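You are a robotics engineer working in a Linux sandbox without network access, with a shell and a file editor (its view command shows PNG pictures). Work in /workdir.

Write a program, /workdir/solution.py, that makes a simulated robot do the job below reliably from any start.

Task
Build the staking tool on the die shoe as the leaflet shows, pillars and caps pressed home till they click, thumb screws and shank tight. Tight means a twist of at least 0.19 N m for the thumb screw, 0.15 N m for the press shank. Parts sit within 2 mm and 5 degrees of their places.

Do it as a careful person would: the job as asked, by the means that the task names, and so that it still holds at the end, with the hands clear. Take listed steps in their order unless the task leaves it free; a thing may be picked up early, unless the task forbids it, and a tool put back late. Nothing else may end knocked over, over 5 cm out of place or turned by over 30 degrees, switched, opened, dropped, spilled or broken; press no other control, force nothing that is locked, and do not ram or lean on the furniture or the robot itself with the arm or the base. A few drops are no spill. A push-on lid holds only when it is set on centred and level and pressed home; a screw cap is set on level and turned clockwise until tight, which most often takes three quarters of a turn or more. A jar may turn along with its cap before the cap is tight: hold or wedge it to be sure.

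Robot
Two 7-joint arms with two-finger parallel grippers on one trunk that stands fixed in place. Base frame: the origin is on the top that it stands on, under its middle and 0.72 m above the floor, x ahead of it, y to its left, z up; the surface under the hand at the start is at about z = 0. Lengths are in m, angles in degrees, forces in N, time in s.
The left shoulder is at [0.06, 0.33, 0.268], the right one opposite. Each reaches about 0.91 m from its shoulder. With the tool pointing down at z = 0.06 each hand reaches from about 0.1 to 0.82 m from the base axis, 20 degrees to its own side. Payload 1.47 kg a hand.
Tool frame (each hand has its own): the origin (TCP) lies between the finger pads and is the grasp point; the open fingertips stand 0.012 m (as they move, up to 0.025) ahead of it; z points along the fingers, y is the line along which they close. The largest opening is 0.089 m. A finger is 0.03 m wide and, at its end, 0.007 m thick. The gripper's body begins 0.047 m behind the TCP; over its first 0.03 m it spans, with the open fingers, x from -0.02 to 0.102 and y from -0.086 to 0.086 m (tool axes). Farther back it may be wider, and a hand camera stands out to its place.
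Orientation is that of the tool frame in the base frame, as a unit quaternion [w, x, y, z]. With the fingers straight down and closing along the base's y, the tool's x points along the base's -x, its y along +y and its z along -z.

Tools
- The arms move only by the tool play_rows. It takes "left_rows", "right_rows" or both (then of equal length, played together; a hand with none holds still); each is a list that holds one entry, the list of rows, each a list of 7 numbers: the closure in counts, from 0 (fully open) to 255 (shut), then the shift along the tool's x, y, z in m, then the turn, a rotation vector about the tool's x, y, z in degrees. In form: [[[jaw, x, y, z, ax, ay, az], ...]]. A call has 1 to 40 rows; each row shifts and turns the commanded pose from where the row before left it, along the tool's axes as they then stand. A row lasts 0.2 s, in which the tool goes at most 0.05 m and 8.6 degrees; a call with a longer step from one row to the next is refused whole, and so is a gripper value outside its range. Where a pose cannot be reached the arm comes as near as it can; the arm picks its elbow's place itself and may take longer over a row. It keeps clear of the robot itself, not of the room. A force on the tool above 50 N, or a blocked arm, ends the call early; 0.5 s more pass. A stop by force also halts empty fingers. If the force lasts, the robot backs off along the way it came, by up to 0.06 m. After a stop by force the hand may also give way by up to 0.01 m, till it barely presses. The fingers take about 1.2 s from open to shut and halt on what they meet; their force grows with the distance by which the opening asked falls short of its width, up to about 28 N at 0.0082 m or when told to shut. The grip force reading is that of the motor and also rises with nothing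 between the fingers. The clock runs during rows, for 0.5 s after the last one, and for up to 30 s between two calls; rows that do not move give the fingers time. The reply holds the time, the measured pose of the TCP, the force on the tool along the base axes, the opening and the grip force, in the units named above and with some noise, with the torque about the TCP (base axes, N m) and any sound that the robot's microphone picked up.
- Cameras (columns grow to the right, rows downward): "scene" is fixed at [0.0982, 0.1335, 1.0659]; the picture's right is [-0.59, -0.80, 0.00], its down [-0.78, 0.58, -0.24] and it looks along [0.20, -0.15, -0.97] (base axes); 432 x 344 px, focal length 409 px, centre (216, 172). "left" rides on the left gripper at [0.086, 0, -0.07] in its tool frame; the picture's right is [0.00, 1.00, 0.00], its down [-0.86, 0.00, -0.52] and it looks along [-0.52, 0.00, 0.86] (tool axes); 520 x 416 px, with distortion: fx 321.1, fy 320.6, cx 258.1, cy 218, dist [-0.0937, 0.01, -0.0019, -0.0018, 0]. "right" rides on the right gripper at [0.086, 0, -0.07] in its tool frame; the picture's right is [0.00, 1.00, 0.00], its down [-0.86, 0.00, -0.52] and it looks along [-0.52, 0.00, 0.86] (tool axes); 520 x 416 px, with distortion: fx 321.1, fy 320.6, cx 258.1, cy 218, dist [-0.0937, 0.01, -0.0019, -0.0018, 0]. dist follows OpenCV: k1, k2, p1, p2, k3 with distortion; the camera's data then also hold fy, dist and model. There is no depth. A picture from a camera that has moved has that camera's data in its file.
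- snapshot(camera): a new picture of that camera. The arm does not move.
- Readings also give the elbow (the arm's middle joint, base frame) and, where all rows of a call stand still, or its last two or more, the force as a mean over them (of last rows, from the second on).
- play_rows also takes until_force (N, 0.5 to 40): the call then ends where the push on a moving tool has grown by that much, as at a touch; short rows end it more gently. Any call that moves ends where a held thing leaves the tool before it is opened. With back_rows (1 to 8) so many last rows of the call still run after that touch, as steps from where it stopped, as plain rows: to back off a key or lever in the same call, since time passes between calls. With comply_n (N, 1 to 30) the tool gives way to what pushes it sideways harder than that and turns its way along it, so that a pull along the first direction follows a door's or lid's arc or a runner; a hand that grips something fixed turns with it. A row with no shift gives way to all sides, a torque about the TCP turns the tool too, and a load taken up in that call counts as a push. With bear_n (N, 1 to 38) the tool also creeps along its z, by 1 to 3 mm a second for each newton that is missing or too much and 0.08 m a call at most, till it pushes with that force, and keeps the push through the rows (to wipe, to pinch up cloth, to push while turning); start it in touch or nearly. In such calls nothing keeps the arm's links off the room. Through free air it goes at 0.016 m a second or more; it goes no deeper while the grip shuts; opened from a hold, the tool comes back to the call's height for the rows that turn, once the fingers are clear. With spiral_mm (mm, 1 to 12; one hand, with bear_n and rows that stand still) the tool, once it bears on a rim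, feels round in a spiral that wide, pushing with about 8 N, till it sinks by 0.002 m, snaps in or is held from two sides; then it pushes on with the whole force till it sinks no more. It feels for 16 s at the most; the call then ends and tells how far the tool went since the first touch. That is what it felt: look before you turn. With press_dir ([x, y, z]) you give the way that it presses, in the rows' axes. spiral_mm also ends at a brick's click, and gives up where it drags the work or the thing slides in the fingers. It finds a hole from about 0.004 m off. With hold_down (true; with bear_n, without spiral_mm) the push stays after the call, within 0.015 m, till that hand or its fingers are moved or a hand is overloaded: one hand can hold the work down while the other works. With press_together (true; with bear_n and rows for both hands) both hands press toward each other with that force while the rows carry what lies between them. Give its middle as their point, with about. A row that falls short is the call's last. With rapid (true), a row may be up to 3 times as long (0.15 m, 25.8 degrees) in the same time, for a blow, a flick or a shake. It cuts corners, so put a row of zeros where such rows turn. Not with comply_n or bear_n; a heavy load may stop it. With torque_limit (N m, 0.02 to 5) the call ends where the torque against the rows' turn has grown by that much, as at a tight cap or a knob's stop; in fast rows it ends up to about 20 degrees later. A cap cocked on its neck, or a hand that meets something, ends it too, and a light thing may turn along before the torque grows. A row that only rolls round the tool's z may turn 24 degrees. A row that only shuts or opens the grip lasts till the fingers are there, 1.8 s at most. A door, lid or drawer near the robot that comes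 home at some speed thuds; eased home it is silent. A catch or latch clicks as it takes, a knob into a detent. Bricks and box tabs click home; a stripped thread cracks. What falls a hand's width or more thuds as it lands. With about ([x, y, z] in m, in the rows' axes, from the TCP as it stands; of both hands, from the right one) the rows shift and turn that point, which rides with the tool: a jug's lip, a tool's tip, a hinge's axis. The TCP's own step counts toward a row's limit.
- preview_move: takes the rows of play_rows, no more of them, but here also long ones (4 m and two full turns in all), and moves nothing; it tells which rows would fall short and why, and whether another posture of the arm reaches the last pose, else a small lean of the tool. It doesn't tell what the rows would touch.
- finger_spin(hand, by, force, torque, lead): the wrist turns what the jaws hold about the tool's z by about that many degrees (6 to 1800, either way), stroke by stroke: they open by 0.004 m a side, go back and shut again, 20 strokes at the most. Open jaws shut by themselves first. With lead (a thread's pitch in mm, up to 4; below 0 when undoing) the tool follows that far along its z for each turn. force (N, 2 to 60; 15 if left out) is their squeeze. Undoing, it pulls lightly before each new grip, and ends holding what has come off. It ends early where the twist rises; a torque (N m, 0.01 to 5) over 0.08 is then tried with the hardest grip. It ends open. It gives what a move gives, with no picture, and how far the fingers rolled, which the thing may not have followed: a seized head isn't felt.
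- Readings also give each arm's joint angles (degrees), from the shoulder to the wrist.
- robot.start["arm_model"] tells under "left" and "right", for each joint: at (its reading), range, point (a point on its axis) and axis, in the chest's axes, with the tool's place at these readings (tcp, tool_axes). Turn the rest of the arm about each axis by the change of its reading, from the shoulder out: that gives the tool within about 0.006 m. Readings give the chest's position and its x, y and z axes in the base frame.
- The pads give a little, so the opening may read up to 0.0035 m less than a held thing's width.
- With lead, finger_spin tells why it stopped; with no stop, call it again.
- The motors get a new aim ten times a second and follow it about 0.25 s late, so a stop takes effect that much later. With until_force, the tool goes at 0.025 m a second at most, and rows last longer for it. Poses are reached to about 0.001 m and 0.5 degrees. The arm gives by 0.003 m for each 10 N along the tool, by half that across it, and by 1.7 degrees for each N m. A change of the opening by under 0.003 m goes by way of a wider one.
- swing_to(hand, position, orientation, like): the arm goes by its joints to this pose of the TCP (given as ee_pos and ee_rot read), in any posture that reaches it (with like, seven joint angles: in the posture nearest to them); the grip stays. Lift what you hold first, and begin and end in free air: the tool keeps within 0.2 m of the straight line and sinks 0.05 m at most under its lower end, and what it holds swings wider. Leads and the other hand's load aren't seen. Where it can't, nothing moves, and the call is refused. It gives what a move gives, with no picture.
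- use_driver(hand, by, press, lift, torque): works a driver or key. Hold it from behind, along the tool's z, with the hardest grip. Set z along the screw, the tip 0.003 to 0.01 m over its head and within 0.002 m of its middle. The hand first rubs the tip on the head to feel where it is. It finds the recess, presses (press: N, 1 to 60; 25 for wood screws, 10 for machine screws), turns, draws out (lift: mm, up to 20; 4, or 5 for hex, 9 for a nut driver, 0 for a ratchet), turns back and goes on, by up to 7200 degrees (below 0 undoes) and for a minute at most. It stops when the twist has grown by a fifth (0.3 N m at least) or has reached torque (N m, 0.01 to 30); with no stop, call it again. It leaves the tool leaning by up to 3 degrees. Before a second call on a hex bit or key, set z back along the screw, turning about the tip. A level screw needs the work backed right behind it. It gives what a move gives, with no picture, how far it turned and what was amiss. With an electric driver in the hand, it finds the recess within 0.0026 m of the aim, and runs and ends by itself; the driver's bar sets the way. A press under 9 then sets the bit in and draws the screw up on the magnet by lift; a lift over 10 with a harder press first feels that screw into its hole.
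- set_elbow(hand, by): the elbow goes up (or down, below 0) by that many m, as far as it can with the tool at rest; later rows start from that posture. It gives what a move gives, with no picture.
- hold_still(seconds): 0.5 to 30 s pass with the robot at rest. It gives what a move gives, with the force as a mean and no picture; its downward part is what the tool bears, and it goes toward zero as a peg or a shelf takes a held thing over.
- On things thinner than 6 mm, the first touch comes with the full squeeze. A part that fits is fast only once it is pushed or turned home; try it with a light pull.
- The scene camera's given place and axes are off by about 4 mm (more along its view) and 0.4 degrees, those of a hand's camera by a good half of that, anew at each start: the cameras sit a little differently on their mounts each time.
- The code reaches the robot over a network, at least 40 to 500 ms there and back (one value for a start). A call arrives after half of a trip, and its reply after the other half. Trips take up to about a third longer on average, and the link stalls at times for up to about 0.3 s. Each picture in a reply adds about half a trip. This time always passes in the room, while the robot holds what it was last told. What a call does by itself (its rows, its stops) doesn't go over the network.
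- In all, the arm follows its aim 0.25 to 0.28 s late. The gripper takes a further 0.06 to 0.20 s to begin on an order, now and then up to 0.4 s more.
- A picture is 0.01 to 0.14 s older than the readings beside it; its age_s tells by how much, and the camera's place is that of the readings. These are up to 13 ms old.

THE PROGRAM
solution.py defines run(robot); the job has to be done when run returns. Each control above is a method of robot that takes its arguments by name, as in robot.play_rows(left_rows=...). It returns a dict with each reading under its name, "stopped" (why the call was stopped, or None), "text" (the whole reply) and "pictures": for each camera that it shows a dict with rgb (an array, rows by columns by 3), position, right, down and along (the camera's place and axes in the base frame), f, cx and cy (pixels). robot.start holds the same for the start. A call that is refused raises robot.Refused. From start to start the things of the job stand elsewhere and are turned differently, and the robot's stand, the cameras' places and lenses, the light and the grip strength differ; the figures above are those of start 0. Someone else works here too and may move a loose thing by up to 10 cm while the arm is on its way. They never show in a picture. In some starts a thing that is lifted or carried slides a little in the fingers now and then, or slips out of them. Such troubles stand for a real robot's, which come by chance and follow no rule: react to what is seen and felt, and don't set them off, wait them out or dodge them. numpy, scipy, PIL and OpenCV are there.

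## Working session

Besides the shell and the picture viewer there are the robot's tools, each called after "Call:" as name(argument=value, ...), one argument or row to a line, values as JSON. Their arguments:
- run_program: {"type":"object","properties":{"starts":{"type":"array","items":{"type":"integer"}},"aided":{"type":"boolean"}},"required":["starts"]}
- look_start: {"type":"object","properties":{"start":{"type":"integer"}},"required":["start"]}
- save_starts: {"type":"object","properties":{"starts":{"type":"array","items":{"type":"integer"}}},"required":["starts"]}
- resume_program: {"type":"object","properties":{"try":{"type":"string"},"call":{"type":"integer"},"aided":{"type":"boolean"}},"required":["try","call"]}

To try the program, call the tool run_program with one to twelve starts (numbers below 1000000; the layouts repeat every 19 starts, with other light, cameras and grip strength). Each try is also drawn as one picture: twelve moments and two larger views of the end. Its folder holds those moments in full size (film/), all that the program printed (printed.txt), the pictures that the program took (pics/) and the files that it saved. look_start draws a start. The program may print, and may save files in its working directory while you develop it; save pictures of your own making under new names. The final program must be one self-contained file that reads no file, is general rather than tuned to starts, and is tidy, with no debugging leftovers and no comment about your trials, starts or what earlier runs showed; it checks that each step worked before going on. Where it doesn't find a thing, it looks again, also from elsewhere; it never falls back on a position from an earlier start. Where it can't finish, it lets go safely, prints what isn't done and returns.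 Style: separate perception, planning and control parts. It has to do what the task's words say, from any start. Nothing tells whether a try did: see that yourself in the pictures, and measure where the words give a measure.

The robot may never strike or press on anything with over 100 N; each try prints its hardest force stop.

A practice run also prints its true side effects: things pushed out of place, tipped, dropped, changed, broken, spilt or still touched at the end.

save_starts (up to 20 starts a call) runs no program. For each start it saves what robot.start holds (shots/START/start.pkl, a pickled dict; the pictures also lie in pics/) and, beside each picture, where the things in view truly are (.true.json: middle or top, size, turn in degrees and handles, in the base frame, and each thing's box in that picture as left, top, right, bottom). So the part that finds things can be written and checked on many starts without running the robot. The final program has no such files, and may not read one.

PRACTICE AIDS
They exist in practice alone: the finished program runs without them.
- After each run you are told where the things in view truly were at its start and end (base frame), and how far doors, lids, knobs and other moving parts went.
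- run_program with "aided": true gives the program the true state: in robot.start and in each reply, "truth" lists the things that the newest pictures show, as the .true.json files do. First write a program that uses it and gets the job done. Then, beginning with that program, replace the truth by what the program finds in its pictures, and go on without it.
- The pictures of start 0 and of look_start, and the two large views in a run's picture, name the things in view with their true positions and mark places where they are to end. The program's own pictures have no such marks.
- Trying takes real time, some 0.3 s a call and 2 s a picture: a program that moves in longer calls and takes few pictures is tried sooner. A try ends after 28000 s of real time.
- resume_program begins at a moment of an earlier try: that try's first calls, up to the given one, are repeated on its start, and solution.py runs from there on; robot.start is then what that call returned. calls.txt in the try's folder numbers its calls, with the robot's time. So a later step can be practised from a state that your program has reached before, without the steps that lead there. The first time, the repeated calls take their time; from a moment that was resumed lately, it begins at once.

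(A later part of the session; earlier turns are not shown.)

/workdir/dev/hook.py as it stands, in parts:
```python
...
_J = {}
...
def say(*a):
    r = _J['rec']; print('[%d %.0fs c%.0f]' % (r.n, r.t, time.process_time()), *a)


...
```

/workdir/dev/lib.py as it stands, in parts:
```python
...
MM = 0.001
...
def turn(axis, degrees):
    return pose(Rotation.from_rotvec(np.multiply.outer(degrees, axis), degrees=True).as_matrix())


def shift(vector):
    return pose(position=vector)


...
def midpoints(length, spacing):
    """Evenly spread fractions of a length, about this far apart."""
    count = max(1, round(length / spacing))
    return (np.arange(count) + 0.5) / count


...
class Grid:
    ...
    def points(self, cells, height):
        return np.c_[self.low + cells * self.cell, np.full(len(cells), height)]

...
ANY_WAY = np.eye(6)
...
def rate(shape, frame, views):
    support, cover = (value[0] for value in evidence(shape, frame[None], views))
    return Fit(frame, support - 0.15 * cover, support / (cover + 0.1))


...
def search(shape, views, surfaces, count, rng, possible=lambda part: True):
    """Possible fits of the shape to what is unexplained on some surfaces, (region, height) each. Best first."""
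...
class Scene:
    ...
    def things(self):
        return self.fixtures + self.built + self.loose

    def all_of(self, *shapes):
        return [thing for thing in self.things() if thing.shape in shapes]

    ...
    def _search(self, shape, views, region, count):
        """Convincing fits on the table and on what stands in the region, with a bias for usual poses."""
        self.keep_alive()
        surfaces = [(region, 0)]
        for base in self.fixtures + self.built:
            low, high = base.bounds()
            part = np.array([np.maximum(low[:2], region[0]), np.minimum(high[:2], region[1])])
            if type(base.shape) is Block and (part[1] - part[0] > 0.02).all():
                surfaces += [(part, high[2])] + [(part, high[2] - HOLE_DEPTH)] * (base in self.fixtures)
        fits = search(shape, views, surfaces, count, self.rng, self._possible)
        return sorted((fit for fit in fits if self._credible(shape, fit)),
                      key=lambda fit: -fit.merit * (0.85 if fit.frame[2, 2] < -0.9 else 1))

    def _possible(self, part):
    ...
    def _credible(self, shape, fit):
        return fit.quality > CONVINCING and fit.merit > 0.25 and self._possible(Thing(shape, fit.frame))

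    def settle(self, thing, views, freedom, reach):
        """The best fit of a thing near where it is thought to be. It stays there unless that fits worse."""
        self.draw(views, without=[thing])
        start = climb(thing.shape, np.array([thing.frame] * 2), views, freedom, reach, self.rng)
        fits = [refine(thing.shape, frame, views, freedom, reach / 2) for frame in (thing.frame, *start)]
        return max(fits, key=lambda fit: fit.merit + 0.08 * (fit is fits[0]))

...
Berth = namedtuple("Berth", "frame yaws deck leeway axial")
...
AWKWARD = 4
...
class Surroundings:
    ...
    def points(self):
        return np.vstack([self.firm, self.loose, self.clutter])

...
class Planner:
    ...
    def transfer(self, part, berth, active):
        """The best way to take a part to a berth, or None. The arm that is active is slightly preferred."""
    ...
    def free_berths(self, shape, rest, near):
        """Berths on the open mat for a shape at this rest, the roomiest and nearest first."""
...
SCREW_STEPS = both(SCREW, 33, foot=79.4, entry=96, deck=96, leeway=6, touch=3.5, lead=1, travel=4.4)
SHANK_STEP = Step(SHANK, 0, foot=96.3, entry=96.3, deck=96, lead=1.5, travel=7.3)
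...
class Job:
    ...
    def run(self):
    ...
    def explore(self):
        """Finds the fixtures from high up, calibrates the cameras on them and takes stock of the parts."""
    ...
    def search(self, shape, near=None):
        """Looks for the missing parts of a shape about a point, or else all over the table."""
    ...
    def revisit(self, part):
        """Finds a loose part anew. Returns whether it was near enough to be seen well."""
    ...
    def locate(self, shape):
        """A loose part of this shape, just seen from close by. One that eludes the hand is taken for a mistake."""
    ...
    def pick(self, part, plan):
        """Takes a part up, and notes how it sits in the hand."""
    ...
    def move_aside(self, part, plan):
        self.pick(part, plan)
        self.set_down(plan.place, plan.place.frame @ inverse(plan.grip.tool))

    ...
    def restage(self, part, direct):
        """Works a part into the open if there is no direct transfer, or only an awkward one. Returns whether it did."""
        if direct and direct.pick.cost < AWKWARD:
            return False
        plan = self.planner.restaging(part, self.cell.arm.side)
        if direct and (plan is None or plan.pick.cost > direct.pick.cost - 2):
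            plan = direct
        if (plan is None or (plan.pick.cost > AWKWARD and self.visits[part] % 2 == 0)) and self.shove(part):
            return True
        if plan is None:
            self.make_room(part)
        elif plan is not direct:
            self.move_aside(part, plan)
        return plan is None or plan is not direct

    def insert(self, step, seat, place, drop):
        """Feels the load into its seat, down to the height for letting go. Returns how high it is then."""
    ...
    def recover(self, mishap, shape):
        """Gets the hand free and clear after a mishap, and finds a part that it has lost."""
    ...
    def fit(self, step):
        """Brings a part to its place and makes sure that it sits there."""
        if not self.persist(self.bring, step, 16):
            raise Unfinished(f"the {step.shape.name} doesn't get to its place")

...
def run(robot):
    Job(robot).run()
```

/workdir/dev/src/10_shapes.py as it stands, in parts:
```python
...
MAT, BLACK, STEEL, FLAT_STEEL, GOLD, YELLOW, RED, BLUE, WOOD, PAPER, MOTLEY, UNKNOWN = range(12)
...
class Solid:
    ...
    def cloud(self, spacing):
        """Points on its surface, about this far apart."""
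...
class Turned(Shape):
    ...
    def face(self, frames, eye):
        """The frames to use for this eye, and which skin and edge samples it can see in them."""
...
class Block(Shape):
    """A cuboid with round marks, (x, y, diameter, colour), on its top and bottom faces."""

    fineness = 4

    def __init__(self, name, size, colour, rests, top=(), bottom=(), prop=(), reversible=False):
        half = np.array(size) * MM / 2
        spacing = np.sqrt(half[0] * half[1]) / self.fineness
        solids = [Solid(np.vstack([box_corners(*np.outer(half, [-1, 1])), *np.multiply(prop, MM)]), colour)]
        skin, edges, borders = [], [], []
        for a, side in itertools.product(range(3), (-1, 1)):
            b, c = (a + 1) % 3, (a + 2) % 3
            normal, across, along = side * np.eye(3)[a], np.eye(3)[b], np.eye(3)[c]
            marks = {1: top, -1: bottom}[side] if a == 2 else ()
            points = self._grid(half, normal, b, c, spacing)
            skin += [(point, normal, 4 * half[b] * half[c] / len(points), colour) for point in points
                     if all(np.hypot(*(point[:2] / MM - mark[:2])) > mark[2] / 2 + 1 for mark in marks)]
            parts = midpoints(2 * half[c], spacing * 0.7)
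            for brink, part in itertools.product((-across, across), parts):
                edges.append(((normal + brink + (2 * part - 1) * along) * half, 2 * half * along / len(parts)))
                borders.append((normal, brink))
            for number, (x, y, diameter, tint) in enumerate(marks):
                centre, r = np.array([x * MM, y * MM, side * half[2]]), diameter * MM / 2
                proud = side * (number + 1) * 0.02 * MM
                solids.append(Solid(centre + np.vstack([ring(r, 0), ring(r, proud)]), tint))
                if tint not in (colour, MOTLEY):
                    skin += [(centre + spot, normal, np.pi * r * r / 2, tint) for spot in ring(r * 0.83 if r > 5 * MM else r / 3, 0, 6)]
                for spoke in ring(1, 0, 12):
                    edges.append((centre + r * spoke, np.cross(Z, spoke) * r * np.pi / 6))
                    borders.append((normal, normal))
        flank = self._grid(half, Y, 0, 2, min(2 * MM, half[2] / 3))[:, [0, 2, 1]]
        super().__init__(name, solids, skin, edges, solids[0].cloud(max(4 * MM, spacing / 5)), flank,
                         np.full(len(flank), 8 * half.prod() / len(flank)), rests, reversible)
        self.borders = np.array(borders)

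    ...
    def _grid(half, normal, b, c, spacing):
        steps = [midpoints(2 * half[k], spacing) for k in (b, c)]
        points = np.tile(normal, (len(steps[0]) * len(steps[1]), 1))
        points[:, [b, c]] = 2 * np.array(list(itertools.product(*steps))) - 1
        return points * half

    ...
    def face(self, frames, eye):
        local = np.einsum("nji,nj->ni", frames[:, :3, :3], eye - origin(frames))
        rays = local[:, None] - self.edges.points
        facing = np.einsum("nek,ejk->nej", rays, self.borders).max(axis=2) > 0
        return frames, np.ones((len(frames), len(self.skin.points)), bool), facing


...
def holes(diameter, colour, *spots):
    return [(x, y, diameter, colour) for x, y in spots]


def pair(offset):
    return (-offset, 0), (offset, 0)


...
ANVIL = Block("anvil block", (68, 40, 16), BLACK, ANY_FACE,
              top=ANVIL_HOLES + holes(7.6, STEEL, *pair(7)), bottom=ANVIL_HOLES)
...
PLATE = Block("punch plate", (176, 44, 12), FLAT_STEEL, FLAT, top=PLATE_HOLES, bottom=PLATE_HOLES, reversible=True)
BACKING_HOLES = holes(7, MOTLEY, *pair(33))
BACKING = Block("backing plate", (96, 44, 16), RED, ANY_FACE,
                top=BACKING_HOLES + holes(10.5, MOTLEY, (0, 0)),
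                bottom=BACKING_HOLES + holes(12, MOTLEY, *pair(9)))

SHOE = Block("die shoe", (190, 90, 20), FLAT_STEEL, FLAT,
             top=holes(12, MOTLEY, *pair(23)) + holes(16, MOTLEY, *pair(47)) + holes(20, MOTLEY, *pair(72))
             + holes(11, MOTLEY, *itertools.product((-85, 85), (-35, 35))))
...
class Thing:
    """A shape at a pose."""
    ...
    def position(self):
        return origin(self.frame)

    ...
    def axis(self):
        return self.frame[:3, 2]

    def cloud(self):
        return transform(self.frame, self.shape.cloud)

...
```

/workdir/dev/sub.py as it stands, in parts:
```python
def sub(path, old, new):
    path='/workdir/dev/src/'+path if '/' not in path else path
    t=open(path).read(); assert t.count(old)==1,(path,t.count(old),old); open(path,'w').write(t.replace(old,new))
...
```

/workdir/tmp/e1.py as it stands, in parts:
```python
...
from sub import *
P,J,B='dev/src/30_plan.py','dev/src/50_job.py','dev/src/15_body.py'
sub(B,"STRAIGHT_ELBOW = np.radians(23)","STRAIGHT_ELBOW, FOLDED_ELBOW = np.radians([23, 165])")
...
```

```bash
cd /workdir && cp -r dev/src tmp/src_ctx10_a && cat dev/sub.py dev/build.py && cat dev/src/15_body.py dev/src/40_control.py; ls -la tmp/*.png | head -20
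```

```text
def sub(path, old, new):
    path='/workdir/dev/src/'+path if '/' not in path else path
    t=open(path).read(); assert t.count(old)==1,(path,t.count(old),old); open(path,'w').write(t.replace(old,new))
def cut(path, start, end, new):
    path='/workdir/dev/src/'+path if '/' not in path else path
    t=open(path).read(); assert t.count(start)==1,(path,t.count(start),start); a=t.index(start); z=t.index(end,a) if end else len(t); open(path,'w').write(t[:a]+new+t[z:])
import sys,glob
src=sorted(glob.glob('/workdir/dev/src/*.py'))
out=sys.argv[1] if len(sys.argv)>1 else '/workdir/dev/lib.py'
text=''.join(open(f).read() for f in src).rstrip()+'\n'
for extra in sys.argv[2:]: text+='\n\n'+open(extra).read()
open(out,'w').write(text)

# ==================================================================================================
# The robot's own shape
# ==================================================================================================

DOWN = pose(np.diag([-1.0, 1, -1]))
COLUMN_HEIGHT, ELBOW_HEIGHT = 0.318, 0.6
FULL_OPENING = 0.089
PAD_HALF_WIDTH, PAD_LENGTH = 14 * MM, 36 * MM
CAMERA_IN_TOOL = pose(np.array([[0, 1, 0], [-0.855, 0, -0.5187], [-0.5187, 0, 0.855]]).T, [0.086, 0, -0.07])


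def tip_reach(opening):
    """How far the fingertips stand ahead of the TCP; the linkage carries them forward as they shut."""
    return np.sqrt(0.055 ** 2 - (0.0355 - (FULL_OPENING - opening) / 2) ** 2) - 0.030


def hand_boxes(opening):
    """The hand as boxes in the tool frame, rows of (low corner, high corner), from the fingertips back.

    The hand is alike on both sides of its xz plane, so one finger stands for both.
    """
    inner, tip = opening / 2 / MM, tip_reach(opening) / MM
    return np.array([((-15, inner, tip - 12), (15, inner + 7, tip)),
                     ((-15, inner, tip - 38), (15, inner + 11, tip - 12)),
                     ((-16, inner, tip - 56), (16, inner + 19, tip - 38)),
                     ((-18, -inner, -80), (18, min(inner + 54, 87), tip - 54)),
                     ((-22, -56, -80), (36, 56, -47)), ((-40, -56, -160), (42, 56, -77)),
                     ((70, -17, -105), (116, 17, -62)), ((36, -17, -135), (100, 17, -95))]) * MM


def hand_corners(boxes):
    """The corners of each box, and of its mirror image."""
    corners = np.array([box_corners(*box.T) for box in boxes])
    return np.concatenate([corners, corners * [1, -1, 1]])


def cylinder(foot, radius, height):
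    return Solid(np.vstack([ring(radius, 0), ring(radius, height)]) + foot * [1, 1, 0])


def column_solids(shoulders, height=COLUMN_HEIGHT):
    """The columns that carry the arms."""
    return [cylinder(shoulder, 0.069, height) for shoulder in shoulders]


def guard_solids(shoulders):
    """The room about the columns that the robot keeps its hands out of."""
    return column_solids(shoulders, ELBOW_HEIGHT) + [cylinder(shoulder + 0.016 * X, 0.07, 0.09) for shoulder in shoulders]


# The foot and the bracket of the mast between the columns.
MAST_SOLIDS = [cylinder(np.zeros(3), 0.058, 0.06), Solid(box_corners((-0.1, 0.065), (-0.028, 0.028), (0.06, 0.105)))]


class Chain:
    """The kinematics of one arm, for many postures at once. Joint angles are in radians."""

    LINK_RADII = np.array([0.075, 0.07, 0.055, 0.05])
    STRAIGHT_ELBOW, FOLDED_ELBOW = np.radians([23, 165])
    AGILITY = np.array([1, 1, 0.35, 1, 1, 1, 1])

    def __init__(self, start, side):
        model, chest = start["arm_model"][side], np.array(start["chest position"])
        self.reference, self.limits = np.radians(model["at"]), np.radians(model["range"])
        self.pivots, self.axes = np.array(model["point"]) + chest, unit(np.array(model["axis"]))
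        self.tool = pose(np.array(model["tool_axes"]).T, np.array(model["tcp"]) + chest)
        self.shoulder = self.pivots[1]
        self.crosses = np.cross(np.eye(3), self.axes[:, None])

    def forward(self, postures):
        """The tool's frames, and the joints' pivots and axes."""
        angles = (postures - self.reference)[..., None, None]
        turns = np.eye(3) + np.sin(angles) * self.crosses + (1 - np.cos(angles)) * (self.crosses @ self.crosses)
        moves = pose(turns, self.pivots - (turns @ self.pivots[..., None])[..., 0])
        frames = np.stack(list(itertools.accumulate(np.moveaxis(moves, -3, 0), np.matmul)), axis=-3)
        pivots = (frames[..., :3, :3] @ self.pivots[..., None])[..., 0] + origin(frames)
        return frames[..., -1, :, :] @ self.tool, pivots, (frames[..., :3, :3] @ self.axes[..., None])[..., 0]

    def upright(self, frames):
        """Elbow-up postures that face the frames, from which to solve for them."""
        heading = transform(frames, -0.25 * Z[None])[:, 0] - self.shoulder
        postures = np.tile([0, 0, 0, 2, 0, 1.14, 0], (len(frames), 1))
        postures[:, 0] = np.arctan2(heading[:, 1], heading[:, 0]) * np.sign(self.axes[0, 2])
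        tools, _, axes = self.forward(postures)
        error = Rotation.from_matrix(frames[:, :3, :3] @ np.swapaxes(tools[:, :3, :3], 1, 2)).as_quat(canonical=True)
        postures[:, 6] = 2 * np.arctan2((error[:, :3] * axes[:, 6]).sum(axis=1), error[:, 3])
        return postures

    def solve(self, frames, postures):
        """Postures near the given ones that bring the tool to the frames, and whether they do."""
        for _ in range(30):
            tools, pivots, axes = self.forward(postures)
            turns = Rotation.from_matrix(frames[:, :3, :3] @ np.swapaxes(tools[:, :3, :3], 1, 2)).as_rotvec()
            misses = np.c_[origin(frames) - origin(tools), 0.3 * turns]
            if np.abs(misses).max() < 0.2 * MM:
                break
            slopes = np.dstack([np.cross(axes, origin(tools)[:, None] - pivots), 0.3 * axes]) * self.AGILITY[:, None]
            normal = np.swapaxes(slopes, 1, 2) @ slopes + 1e-4 * np.eye(6)
            steps = (slopes @ np.linalg.solve(normal, misses[..., None]))[..., 0] * self.AGILITY
            postures = postures + steps / np.maximum(1, np.abs(steps).max(axis=1, keepdims=True) / 0.25)
        return (postures + np.pi) % (2 * np.pi) - np.pi, np.abs(misses).max(axis=1) < MM

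    def spine(self, postures):
        """Points along the arm from the shoulder to the back of the hand, joined by its links."""
        tool, pivots, _ = self.forward(postures)
        back = transform(tool, np.array([[0, 0, -0.26], [0, 0, -0.16]]))
        return np.concatenate([pivots[..., [1, 3, 5], :], back], axis=-2)

    def links(self, posture):
        """The arm as solids."""
        ball = np.vstack([np.eye(3), -np.eye(3), unit(box_corners(*[(-1, 1)] * 3))])
        spine = self.spine(posture)
        return [Solid(np.vstack([a + radius * ball, b + radius * ball]))
                for a, b, radius in zip(spine, spine[1:], self.LINK_RADII)]



# ==================================================================================================
# Control
# ==================================================================================================

class Mishap(Exception):
    """Something went wrong from which the job may recover."""


class Dropped(Mishap):
    """The part has left the hand."""


class Link:
    """Passes calls to the robot, and keeps its latest readings and what it has heard."""

    def __init__(self, robot):
        self.robot, self.readings, self.sounds = robot, dict(robot.start), []
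        self._last_call = time.monotonic()

    def keep_alive(self):
        """Breaks a long silence, so that the connection stays up while the program computes."""
        if time.monotonic() - self._last_call > 20:
            self.call("hold_still", seconds=0.5)

    def call(self, control, **arguments):
        try:
            reply = getattr(self.robot, control)(**arguments)
        except self.robot.Refused as refusal:
            raise Mishap(f"the robot refused: {refusal}") from refusal
        self._last_call = time.monotonic()
        self.readings.update(reply)
        self.sounds += (reply.get("heard") or "").replace(",", " ").split()
        return reply


class Arm:
    """One arm with its gripper and camera. It keeps track of the pose that it was last told to take."""

    def __init__(self, link, side):
        self.link, self.side = link, side
        self.chain = Chain(link.readings, side)
        self.camera = Camera(link.readings["pictures"][side])
        self._aim, self._jaw = self._measured(), 0

    def _reading(self, name):
        return self.link.readings[f"{self.side}_{name}"]

    def _measured(self):
        w, x, y, z = self._reading("ee_rot")
        return pose(Rotation.from_quat([x, y, z, w]).as_matrix(), self._reading("ee_pos"))

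    @property
    def frame(self):
        return shift(self.camera.bias) @ self._measured()

    @property
    def aim(self):
        return shift(self.camera.bias) @ self._aim

    @property
    def posture(self):
        return np.radians(self._reading("joint angles"))

    @property
    def opening(self):
        return self._reading("opening")

    @property
    def holding(self):
        return self._jaw == 255 and self.opening > 2 * MM

    def solids(self):
        corners = transform(self.frame, hand_corners(hand_boxes(self.opening)))
        return self.chain.links(self.posture) + [Solid(box) for box in corners]

    def _check(self, reply):
        """Raises if a move was cut short, upon which the arm aims at where it is."""
        if reply["stopped"]:
            self._aim = self._measured()
            raise (Dropped if "left the tool" in reply["stopped"] else Mishap)(reply["stopped"])

    def _play(self, rows, **options):
        return self.link.call("play_rows", **{f"{self.side}_rows": [rows]}, **options)

    def _rows(self, goal, step):
        """The frames along the straight way to a goal, and the rows that lead from one to the next."""
        twist = twist_between(self._aim, shift(-self.camera.bias) @ goal)
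        count = int(1 + max(np.linalg.norm(twist[:3]) / step, np.degrees(np.linalg.norm(twist[3:])) / 6))
        frames = nudge(self._aim, np.linspace(0 * twist, twist, count + 1))
        steps = [twist_between(np.eye(4), inverse(a) @ b) for a, b in zip(frames, frames[1:])]
        return frames, [[self._jaw, *change[:3].tolist(), *np.degrees(change[3:]).tolist()] for change in steps]

    def can_move(self, goal):
        reply = self.link.call("preview_move", **{f"{self.side}_rows": [self._rows(goal, 0.04)[1]]})
        return "fall short" not in reply["text"]

    def move(self, goal, step=0.025, until_force=None):
        """Goes straight to a pose. Returns whether a touch of the given force ended the move early."""
        frames, rows = self._rows(goal, step)
        way = unit(origin(frames[-1]) - origin(frames[0]))
        for first in range(0, len(rows), 40):
            reply = self._play(rows[first:first + 40], **{"until_force": until_force} if until_force else {})
            if "as much as was asked" in (reply["stopped"] or ""):
                nearest = frames[np.linalg.norm(origin(frames) - origin(self._measured()), axis=1).argmin()]
                self._aim = shift(way * (way @ (origin(self._measured()) - origin(nearest)))) @ nearest
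                return True
            self._check(reply)
        self._aim = frames[-1]
        return False

    def rise(self, height):
        self.move(shift(height * Z) @ self.aim)

    def ease_up(self, height, force):
        """Lifts what sticks with a steady pull, for as long as it keeps coming. Returns whether it came up."""
        heights = [self.frame[2, 3]]
        while heights[-1] < heights[0] + height:
            if len(heights) > 12 and heights[-1] - heights[-12] < 0.4 * MM:
                return False
            self.rise((force + self._reading("force")[2]) * 0.2 * MM)
            self.link.call("hold_still", seconds=4)
            heights.append(self.frame[2, 3])
        return True

    def push(self, goal, force, step):
        """Goes on toward a pose while each touch still gives way. Returns whether it ends in touch."""
        while True:
            before = origin(self.aim)
            touched = self.move(goal, step, force)
            if not touched or np.linalg.norm(origin(self.aim) - before) < 0.8 * MM:
                return touched

    def swing(self, reach):
        """Goes to a nearby pose by the joints or, where the robot finds no way, in a straight line."""
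        goal = shift(-self.camera.bias) @ reach.frame
        x, y, z, w = Rotation.from_matrix(goal[:3, :3]).as_quat().tolist()
        try:
            reply = self.link.call("swing_to", hand=self.side, position=origin(goal).tolist(), orientation=[w, x, y, z],
                                   like=np.degrees(reach.posture).tolist())
        except Mishap:
            if not self.can_move(reach.frame):
                raise
            self.move(reach.frame)
        else:
            self._check(reply)
            self._aim = goal

    def set_opening(self, opening):
        """Moves the fingers; at 0 they squeeze what is between them."""
        jaw = int(np.clip(round(255 * (1 - opening / FULL_OPENING)), 0, 255))
        if jaw != self._jaw:
            self._jaw = jaw
            self._check(self._play([[jaw, 0, 0, 0, 0, 0, 0]]))

    def spin(self, degrees, lead, torque):
        """Turns a threaded part between the fingers, which end open. Returns whether it met the torque."""
        reply = self.link.call("finger_spin", hand=self.side, by=degrees, force=25, torque=torque,
                               lead=float(np.sign(degrees) * lead / MM))
        self._aim, self._jaw = self._measured(), int(255 * (1 - self.opening / FULL_OPENING))
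        return "twist" in (reply["stopped"] or "")
-rw-r--r-- 1 agent agent  560189 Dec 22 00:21 tmp/a.png
-rw-r--r-- 1 agent agent  650073 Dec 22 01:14 tmp/b1.png
-rw-r--r-- 1 agent agent 1898479 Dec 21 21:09 tmp/m.png
-rw-r--r-- 1 agent agent 2825852 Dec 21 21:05 tmp/m1.png
-rw-r--r-- 1 agent agent 2778209 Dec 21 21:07 tmp/m16.png
-rw-r--r-- 1 agent agent 2779184 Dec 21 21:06 tmp/m2.png
-rw-r--r-- 1 agent agent 2826948 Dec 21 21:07 tmp/m3.png
-rw-r--r-- 1 agent agent 2905410 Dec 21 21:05 tmp/m5.png
-rw-r--r-- 1 agent agent 2746462 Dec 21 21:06 tmp/m6.png
-rw-r--r-- 1 agent agent 5235776 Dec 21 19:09 tmp/m_left.png
-rw-r--r-- 1 agent agent 5433406 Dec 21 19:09 tmp/m_right.png
-rw-r--r-- 1 agent agent 4306401 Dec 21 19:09 tmp/m_scene.png
-rw-r--r-- 1 agent agent 1464828 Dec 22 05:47 tmp/x.png
```

```bash
cd /workdir && export OMP_NUM_THREADS=1 OPENBLAS_NUM_THREADS=1 && cat > tmp/ed.py <<'EOF'
import sys; sys.path.insert(0,'/workdir/dev')
from sub import *
sub('10_shapes.py','''    """A cuboid with round marks, (x, y, diameter, colour), on its top and bottom faces."""

    fineness = 4

    def __init__(self, name, size, colour, rests, top=(), bottom=(), prop=(), reversible=False):''','''    """A cuboid with round marks, (x, y, diameter, colour), on its top and bottom faces.

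    pocket is the length and width of a recess in the middle of the bottom face.
    """

    fineness = 4

    def __init__(self, name, size, colour, rests, top=(), bottom=(), pocket=(), prop=(), reversible=False):''')
sub('10_shapes.py','''        flank = self._grid(half, Y, 0, 2,''','''        for (across, along), side in itertools.product(itertools.permutations(np.diag([*pocket, 0])[:-1] * MM), (-1, 1)):
            edges += [(side * across / 2 + (part - 0.5) * along - half * Z, along / 4) for part in midpoints(4, 1)]
            borders += [(-Z, -Z)] * 4
        flank = self._grid(half, Y, 0, 2,''')
sub('10_shapes.py','''        for (across, along), side in itertools.product(itertools.permutations(np.diag([*pocket, 0])[:-1] * MM), (-1, 1)):
''','''        spans = [length * MM * axis for length, axis in zip(pocket, (X, Y))]
        for (across, along), side in itertools.product(itertools.permutations(spans, 2), (-1, 1)):
''')
sub('10_shapes.py','''                top=BACKING_HOLES + holes(10.5, MOTLEY, (0, 0)),
                bottom=BACKING_HOLES + holes(12, MOTLEY, *pair(9)))''','''                top=BACKING_HOLES + holes(10.5, MOTLEY, (0, 0)), bottom=BACKING_HOLES, pocket=(28, 12))''')
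sub('25_scene.py','''        return sorted((fit for fit in fits if self._credible(shape, fit)),
                      key=lambda fit: -fit.merit * (0.85 if fit.frame[2, 2] < -0.9 else 1))
''','''        if isinstance(shape, Block):
            if not any(self._credible(shape, fit) for fit in fits):
                fits = [self.settle(Thing(shape, fit.frame), views, ANY_WAY, 12 * MM) for fit in fits]
            fits += [rate(shape, fit.frame @ turn(X, 180), views) for fit in fits]
        upended = 0.98 if isinstance(shape, Block) else 0.85
        return sorted((fit for fit in fits if self._credible(shape, fit)),
                      key=lambda fit: -fit.merit * (upended if fit.frame[2, 2] < -0.5 else 1))
''')
sub('50_job.py','''        if direct and direct.pick.cost < AWKWARD:
            return False
''','''        if isinstance(part.shape, Block) and part.axis[2] < 0.5:
            direct = None
        if direct and direct.pick.cost < AWKWARD:
            return False
''')
EOF
python tmp/ed.py && cat > tmp/x_flip.py <<'EOF'
def _truth(job, shape):
    say('TRUE', [(t['centre'], t['tilt'], t['yaw']) for t in _J['rec'].truth if t['name'] == shape.name])


def _put(job, shape, berths, tries=6):
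    for _ in range(tries):
        try:
            part = job.locate(shape)
            plan = next(filter(None, (job.planner.transfer(part, b, 'left') for b in berths(part))), None)
            if plan is None:
                job.restage(part, None); continue
            job.move_aside(part, plan)
            return True
        except Mishap as m: job.recover(m, shape)


def _upend(job, shape):
    P = job.planner
    for _ in range(3):
        _put(job, shape, lambda part: P.free_berths(shape, turn(Y, 90), np.array([0.36, np.sign(part.position[1]) * 0.25, 0])))
        part = job.scene.all_of(shape)[0]
        known = part.frame.copy()
        job.revisit(part); _truth(job, shape)
        say('STANDING face agrees', part.axis @ known[:3, 2])
        if part.axis @ known[:3, 2] < 0: part.frame = part.frame @ turn(X, 180)
        plan = next(filter(None, (P.transfer(part, b, 'left') for b in P.free_berths(shape, turn(Y, 180), part.position))), None)
        try:
            job.move_aside(part, plan); break
        except Mishap as m: job.recover(m, shape)
    _forget(job, shape)


def _forget(job, shape):
    part = job.scene.all_of(shape)[0]
    job.scene.loose.remove(part)
    say('FORGOTTEN', shape.name)
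    job.search(shape, part.position); _truth(job, shape)


def _lean(job, shape, endwise):
    shoe = job.scene.all_of(SHOE)[0]
    def berths(part):
        others = cKDTree(np.vstack([t.cloud() for t in job.scene.things() if t is not shoe and t is not part])[:, :2])
        half = shape.size / 2; found = []
        for side in (-1, 1):
            for yaw, place in [(0, (along, side * 0.045)) for along in (-0.05, 0, 0.05)] + [(90, (side * 0.095, 0))]:
                out = side * (Y if yaw == 0 else X)
                centre = np.r_[place, 0.011 + half[2]] + out * (half[0] * 0.7 if endwise else half[1] * 0.35)
                frame = shoe.frame @ shift(centre) @ turn(Z, yaw + 90 * endwise)
                found.append((min(others.query(Thing(shape, frame).cloud()[:, :2])[0].min(), 0.05) - abs(frame[0, 3] - 0.35) * 0.1, frame))
        return [Berth(f, (0, 180), 0.021, 0.003, False) for _, f in sorted(found, key=lambda p: -p[0])]
    _put(job, shape, berths)
    _forget(job, shape)


def _right(job, shape):
    for _ in range(8):
        try:
            part = job.locate(shape); _truth(job, shape)
            if part.axis[2] > 0.999: return say('UPRIGHT')
            job.restage(part, None)
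        except Mishap as m: job.recover(m, shape)


def experiment(job):
    n = int(os.getcwd().rstrip('/').split('start')[-1].split('/')[0]) // 19
    if n == 6:
        real, cheat = job.tighten, {SCREW_STEPS[1]: 2, SHANK_STEP: 2}
        def tighten(step):
            if cheat.get(step) == 2: say('really', real(step))
            if cheat.get(step): cheat[step] -= 1; return False
            return real(step)
        job.tighten = tighten
        return job.run()
    job.explore()
    try:
        if n == 2: _upend(job, BACKING); _right(job, BACKING)
        if n == 3: _upend(job, ANVIL); _right(job, ANVIL)
    except Exception: traceback.print_exc(file=sys.stdout)
    for shape, endwise in {4: [(PLATE, True), (BACKING, False), (ANVIL, True)], 5: [(PLATE, False), (BACKING, True), (ANVIL, False)]}.get(n, []):
        try: _lean(job, shape, endwise); _right(job, shape)
        except Exception: traceback.print_exc(file=sys.stdout)
    say('finished', n)
EOF
python dev/build.py && python dev/build.py solution.py dev/hook.py tmp/x_flip.py && python -c "
import sys; sys.path.insert(0,'dev')
from lib import *
print(BACKING.edges.points[-16:]*1000, len(BACKING.borders), len(BACKING.edges.points))
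"
```

```text
[[-14.   -4.5  -8. ]
 [-14.   -1.5  -8. ]
 [-14.    1.5  -8. ]
 [-14.    4.5  -8. ]
 [ 14.   -4.5  -8. ]
 [ 14.   -1.5  -8. ]
 [ 14.    1.5  -8. ]
 [ 14.    4.5  -8. ]
 [-10.5  -6.   -8. ]
 [ -3.5  -6.   -8. ]
 [  3.5  -6.   -8. ]
 [ 10.5  -6.   -8. ]
 [-10.5   6.   -8. ]
 [ -3.5   6.   -8. ]
 [  3.5   6.   -8. ]
 [ 10.5   6.   -8. ]] 188 188
```

Call:
run_program(
  starts=[39,43,60,64,80,104],
  aided=true,
)

```text
start 39: the program ran to its end; ended at 244 s after 117 calls; force stops 0; side effects: none; picture: runs/033_start39/film.png
truly, at the start (base frame, m): anvil block middle [0.406, -0.064, 0.008], turned 154.0 degrees; punch plate middle [0.505, -0.2, 0.006], turned -162.0 degrees; backing plate middle [0.379, 0.035, 0.008], turned -84.0 degrees; dowel pin middle [0.593, 0.366, 0.015], turned 34.0 degrees; stop post middle [0.205, 0.448, 0.029], turned -124.0 degrees; die spring middle [0.304, 0.034, 0.024], turned -85.0 degrees; staking punch middle [0.452, 0.15, 0.004], turned 171.0 degrees; dowel pin middle [0.24, 0.376, 0.015], turned -157.0 degrees; stop post middle [0.557, 0.56, 0.029], turned -25.0 degrees; staking punch middle [0.201, 0.208, 0.004], turned -15.0 degrees; guide pillar middle [0.423, 0.535, 0.05], turned -90.0 degrees; thumb screw middle [0.43, 0.234, 0.02], turned -25.0 degrees; pillar cap middle [0.214, 0.071, 0.008], turned -124.0 degrees; guide pillar middle [0.423, 0.485, 0.05], turned -90.0 degrees; thumb screw middle [0.377, 0.253, 0.02], turned 100.0 degrees; pillar cap middle [0.154, 0.186, 0.008], turned -156.0 degrees
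truly, at the end (base frame, m): anvil block middle [0.406, -0.064, 0.008], turned 154.0 degrees; punch plate middle [0.505, -0.2, 0.006], turned -162.0 degrees; backing plate middle [0.26, -0.14, 0.048], turned 45.0 degrees; dowel pin middle [0.593, 0.366, 0.015], turned 34.0 degrees; stop post middle [0.205, 0.448, 0.029], turned -124.0 degrees; die spring middle [0.304, 0.034, 0.024], turned -85.0 degrees; staking punch middle [0.452, 0.15, 0.004], turned 171.0 degrees; dowel pin middle [0.24, 0.376, 0.015], turned -157.0 degrees; stop post middle [0.557, 0.56, 0.029], turned -25.0 degrees; die spring middle [0.174, -0.008, 0.024], turned 114.0 degrees; staking punch middle [0.201, 0.208, 0.004], turned -15.0 degrees; guide pillar middle [0.423, 0.535, 0.05], turned -90.0 degrees; thumb screw middle [0.43, 0.234, 0.02], turned -25.0 degrees; pillar cap middle [0.214, 0.071, 0.008], turned -124.0 degrees; guide pillar middle [0.423, 0.485, 0.05], turned -90.0 degrees; thumb screw middle [0.377, 0.253, 0.02], turned 100.0 degrees
left 21 troubles 0

start 43: the program ran to its end; ended at 450 s after 247 calls; force stops 0; side effects: none; picture: runs/033_start43/film.png
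truly, at the start (base frame, m): punch plate middle [0.367, -0.108, 0.006], turned 174.0 degrees; dowel pin middle [0.383, 0.089, 0.015], turned 99.0 degrees; stop post middle [0.193, 0.508, 0.029], turned -6.0 degrees; staking punch middle [0.428, 0.122, 0.004], turned 166.0 degrees; dowel pin middle [0.237, 0.52, 0.015], turned -29.0 degrees; stop post middle [0.434, 0.359, 0.029], turned -117.0 degrees; die spring middle [0.283, -0.021, 0.024], turned 9.0 degrees; staking punch middle [0.401, 0.026, 0.004], turned 171.0 degrees; guide pillar middle [0.373, 0.485, 0.05], turned -90.0 degrees; thumb screw middle [0.179, 0.298, 0.02], turned -106.0 degrees; pillar cap middle [0.328, -0.198, 0.008], turned 66.0 degrees; guide pillar middle [0.373, 0.435, 0.05], turned -90.0 degrees; thumb screw middle [0.268, 0.268, 0.008], turned 175.0 degrees; pillar cap middle [0.345, 0.087, 0.008], turned -4.0 degrees; press shank middle [0.397, 0.576, 0.028], turned 176.0 degrees; leaflet middle [0.577, 0.15, 0.133], turned -90.0 degrees
truly, at the end (base frame, m): anvil block middle [0.285, -0.343, 0.008], turned -176.0 degrees; punch plate middle [0.367, -0.108, 0.006], turned 174.0 degrees; backing plate middle [0.48, -0.36, 0.008], turned 60.0 degrees; stop post middle [0.193, 0.508, 0.029], turned -6.0 degrees; dowel pin middle [0.237, 0.52, 0.015], turned -29.0 degrees; stop post middle [0.434, 0.359, 0.029], turned -117.0 degrees; die spring middle [0.283, -0.021, 0.024], turned 9.0 degrees; thumb screw middle [0.179, 0.298, 0.02], turned -106.0 degrees; guide pillar middle [0.373, 0.435, 0.05], turned -90.0 degrees; thumb screw middle [0.268, 0.268, 0.008], turned 175.0 degrees; pillar cap middle [0.345, 0.087, 0.008], turned -4.0 degrees; press shank middle [0.397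, 0.576, 0.028], turned 176.0 degrees
left 21 troubles 1

start 60: the program ran to its end; ended at 452 s after 256 calls; force stops 0; side effects: none; picture: runs/033_start60/film.png
truly, at the start (base frame, m): anvil block middle [0.346, 0.173, 0.008], turned -40.0 degrees; punch plate middle [0.409, -0.177, 0.006], turned -91.0 degrees; backing plate middle [0.096, 0.083, 0.008], turned -35.0 degrees; dowel pin middle [0.132, 0.252, 0.015], turned 155.0 degrees; stop post middle [0.143, 0.164, 0.029], turned 161.0 degrees; die spring middle [0.369, -0.016, 0.024], turned -161.0 degrees; staking punch middle [0.396, 0.479, 0.004], turned 91.0 degrees; dowel pin middle [0.381, 0.451, 0.015], turned -106.0 degrees; stop post middle [0.391, 0.385, 0.029], turned -49.0 degrees; staking punch middle [0.471, 0.519, 0.004], turned -120.0 degrees; guide pillar middle [0.323, 0.485, 0.05], turned -90.0 degrees; thumb screw middle [0.387, 0.344, 0.02], turned -87.0 degrees; pillar cap middle [0.36, -0.306, 0.008], turned 16.0 degrees; guide pillar middle [0.323, 0.435, 0.05], turned -90.0 degrees; pillar cap middle [0.307, -0.03, 0.008], turned -150.0 degrees; press shank middle [0.295, 0.136, 0.012], turned 142.0 degrees
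truly, at the end (base frame, m): anvil block middle [0.48, -0.361, 0.008], turned -90.0 degrees; punch plate middle [0.409, -0.177, 0.006], turned -91.0 degrees; backing plate middle [0.096, 0.083, 0.008], turned -35.0 degrees; dowel pin middle [0.132, 0.252, 0.015], turned 155.0 degrees; stop post middle [0.143, 0.164, 0.029], turned 161.0 degrees; stop post middle [0.391, 0.385, 0.029], turned -49.0 degrees; die spring middle [0.259, -0.219, 0.024], turned -144.0 degrees; guide pillar middle [0.323, 0.485, 0.05], turned -90.0 degrees; thumb screw middle [0.387, 0.344, 0.02], turned -87.0 degrees; pillar cap middle [0.36, -0.306, 0.008], turned 16.0 degrees; guide pillar middle [0.323, 0.435, 0.05], turned -90.0 degrees; press shank middle [0.333, 0.078, 0.012], turned 0.0 degrees; wide yellow plug middle [0.234, -0.566, 0.005], turned 0.0 degrees; narrow yellow plug middle [0.189, -0.565, 0.004], turned 0.0 degrees
left 21 troubles 0

start 64: the program ran to its end; ended at 562 s after 275 calls; force stops 0; side effects: none; picture: runs/033_start64/film.png
truly, at the start (base frame, m): punch plate middle [0.339, -0.355, 0.006], turned 60.0 degrees; backing plate middle [0.387, -0.159, 0.008], turned 29.0 degrees; dowel pin middle [0.461, 0.441, 0.015], turned -166.0 degrees; stop post middle [0.46, 0.049, 0.029], turned 18.0 degrees; die spring middle [0.474, -0.15, 0.024], turned -19.0 degrees; staking punch middle [0.552, 0.358, 0.004], turned -144.0 degrees; dowel pin middle [0.501, 0.085, 0.015], turned -62.0 degrees; stop post middle [0.237, 0.108, 0.029], turned 138.0 degrees; die spring middle [0.296, -0.151, 0.024], turned 53.0 degrees; staking punch middle [0.507, 0.299, 0.004], turned 112.0 degrees; guide pillar middle [0.423, 0.385,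 0.05], turned -90.0 degrees; thumb screw middle [0.508, 0.439, 0.02], turned -137.0 degrees; pillar cap middle [0.581, -0.199, 0.008], turned 174.0 degrees; guide pillar middle [0.423, 0.335, 0.05], turned -90.0 degrees; thumb screw middle [0.243, 0.28, 0.02], turned 89.0 degrees; press shank middle [0.5, 0.373, 0.028], turned -70.0 degrees
truly, at the end (base frame, m): anvil block middle [0.239, -0.259, 0.008], turned -45.0 degrees; punch plate middle [0.339, -0.355, 0.006], turned 60.0 degrees; backing plate middle [0.387, -0.159, 0.008], turned 29.0 degrees; dowel pin middle [0.461, 0.441, 0.015], turned -166.0 degrees; stop post middle [0.46, 0.049, 0.029], turned 18.0 degrees; die spring middle [0.474, -0.15, 0.024], turned -19.0 degrees; staking punch middle [0.552, 0.358, 0.004], turned -144.0 degrees; dowel pin middle [0.501, 0.085, 0.015], turned -62.0 degrees; stop post middle [0.237, 0.108, 0.029], turned 138.0 degrees; die spring middle [0.296, -0.151, 0.024], turned 53.0 degrees; staking punch middle [0.507, 0.299, 0.004], turned 112.0 degrees; guide pillar middle [0.423, 0.385, 0.05], turned -90.0 degrees; thumb screw middle [0.508, 0.439, 0.02], turned -137.0 degrees; guide pillar middle [0.423, 0.335, 0.05], turned -90.0 degrees; thumb screw middle [0.243, 0.28, 0.02], turned 89.0 degrees; press shank middle [0.5, 0.373, 0.028], turned -70.0 degrees
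left 21 troubles 0

start 80: the program ran to its end; ended at 734 s after 440 calls; force stops 0; side effects: none; picture: runs/033_start80/film.png
truly, at the start (base frame, m): anvil block middle [0.121, 0.077, 0.008], turned -23.0 degrees; punch plate middle [0.365, -0.086, 0.006], turned -169.0 degrees; dowel pin middle [0.172, 0.234, 0.015], turned -6.0 degrees; stop post middle [0.405, 0.275, 0.029], turned 150.0 degrees; die spring middle [0.232, -0.064, 0.024], turned -82.0 degrees; staking punch middle [0.442, 0.294, 0.004], turned 83.0 degrees; dowel pin middle [0.233, 0.257, 0.015], turned -112.0 degrees; stop post middle [0.419, 0.187, 0.029], turned -132.0 degrees; die spring middle [0.43, 0.111, 0.024], turned -9.0 degrees; staking punch middle [0.358, 0.19, 0.004], turned 80.0 degrees; guide pillar middle [0.373, 0.435, 0.05], turned -90.0 degrees; thumb screw middle [0.208, 0.308, 0.02], turned 123.0 degrees; guide pillar middle [0.373, 0.385, 0.05], turned -90.0 degrees; thumb screw middle [0.136, 0.191, 0.02], turned -83.0 degrees; press shank middle [0.352, 0.151, 0.012], turned -84.0 degrees; leaflet middle [0.579, 0.119, 0.133], turned -90.0 degrees
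truly, at the end (base frame, m): anvil block middle [0.42, -0.32, 0.008], turned -90.0 degrees; punch plate middle [0.375, 0.05, 0.018], turned 180.0 degrees; backing plate middle [0.212, 0.148, 0.021], turned 90.0 degrees; dowel pin middle [0.172, 0.234, 0.015], turned -6.0 degrees; stop post middle [0.405, 0.275, 0.029], turned 150.0 degrees; die spring middle [0.232, -0.064, 0.024], turned -82.0 degrees; staking punch middle [0.442, 0.294, 0.004], turned 83.0 degrees; dowel pin middle [0.233, 0.257, 0.015], turned -112.0 degrees; stop post middle [0.419, 0.187, 0.029], turned -132.0 degrees; die spring middle [0.43, 0.111, 0.024], turned -9.0 degrees; staking punch middle [0.358, 0.19, 0.004], turned 80.0 degrees; guide pillar middle [0.373, 0.435, 0.05], turned -90.0 degrees; thumb screw middle [0.208, 0.308, 0.02], turned 123.0 degrees; pillar cap middle [0.288, -0.314, 0.008], turned -125.0 degrees; guide pillar middle [0.373, 0.385, 0.05], turned -90.0 degrees; thumb screw middle [0.136, 0.191, 0.02], turned -83.0 degrees
left 21 troubles 0

start 104: the program ran to its end; ended at 843 s after 564 calls; force stops 0; side effects: none; picture: runs/033_start104/film.png
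truly, at the start (base frame, m): anvil block middle [0.188, -0.113, 0.008], turned -1.0 degrees; punch plate middle [0.442, -0.339, 0.006], turned -91.0 degrees; backing plate middle [0.242, -0.486, 0.008], turned -120.0 degrees; dowel pin middle [0.455, 0.229, 0.015], turned 12.0 degrees; stop post middle [0.195, 0.207, 0.029], turned -168.0 degrees; die spring middle [0.173, -0.315, 0.024], turned -99.0 degrees; staking punch middle [0.468, 0.013, 0.004], turned 172.0 degrees; die spring middle [0.317, -0.394, 0.024], turned 56.0 degrees; staking punch middle [0.401, 0.063, 0.004], turned -17.0 degrees; guide pillar middle [0.423, 0.285, 0.05], turned -90.0 degrees; thumb screw middle [0.406, -0.107, 0.02], turned -165.0 degrees; pillar cap middle [0.358, -0.456, 0.008], turned 70.0 degrees; guide pillar middle [0.423, 0.235, 0.05], turned -90.0 degrees; pillar cap middle [0.53, -0.291, 0.008], turned -85.0 degrees; press shank middle [0.448, 0.352, 0.028], turned 118.0 degrees; leaflet middle [0.618, 0.025, 0.133], turned -89.0 degrees
truly, at the end (base frame, m): anvil block middle [0.318, -0.153, 0.043], turned 0.0 degrees; punch plate middle [0.262, -0.1, 0.019], turned 90.0 degrees; backing plate middle [0.32, -0.184, 0.019], turned 90.0 degrees; dowel pin middle [0.455, 0.229, 0.015], turned 12.0 degrees; stop post middle [0.195, 0.207, 0.029], turned -168.0 degrees; die spring middle [0.173, -0.315, 0.024], turned -99.0 degrees; staking punch middle [0.468, 0.013, 0.004], turned 172.0 degrees; dowel pin middle [0.279, 0.117, 0.015], turned 156.0 degrees; die spring middle [0.317, -0.394, 0.024], turned 56.0 degrees; staking punch middle [0.401, 0.063, 0.004], turned -17.0 degrees; guide pillar middle [0.423, 0.285, 0.05], turned -90.0 degrees; pillar cap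 middle [0.358, -0.456, 0.008], turned 70.0 degrees; guide pillar middle [0.423, 0.235, 0.05], turned -90.0 degrees; thumb screw middle [0.237, 0.049, 0.02], turned -19.0 degrees; press shank middle [0.448, 0.352, 0.028], turned 118.0 degrees; narrow yellow plug middle [0.288, -0.765, 0.004], turned 0.0 degrees
left 21 troubles 2
```

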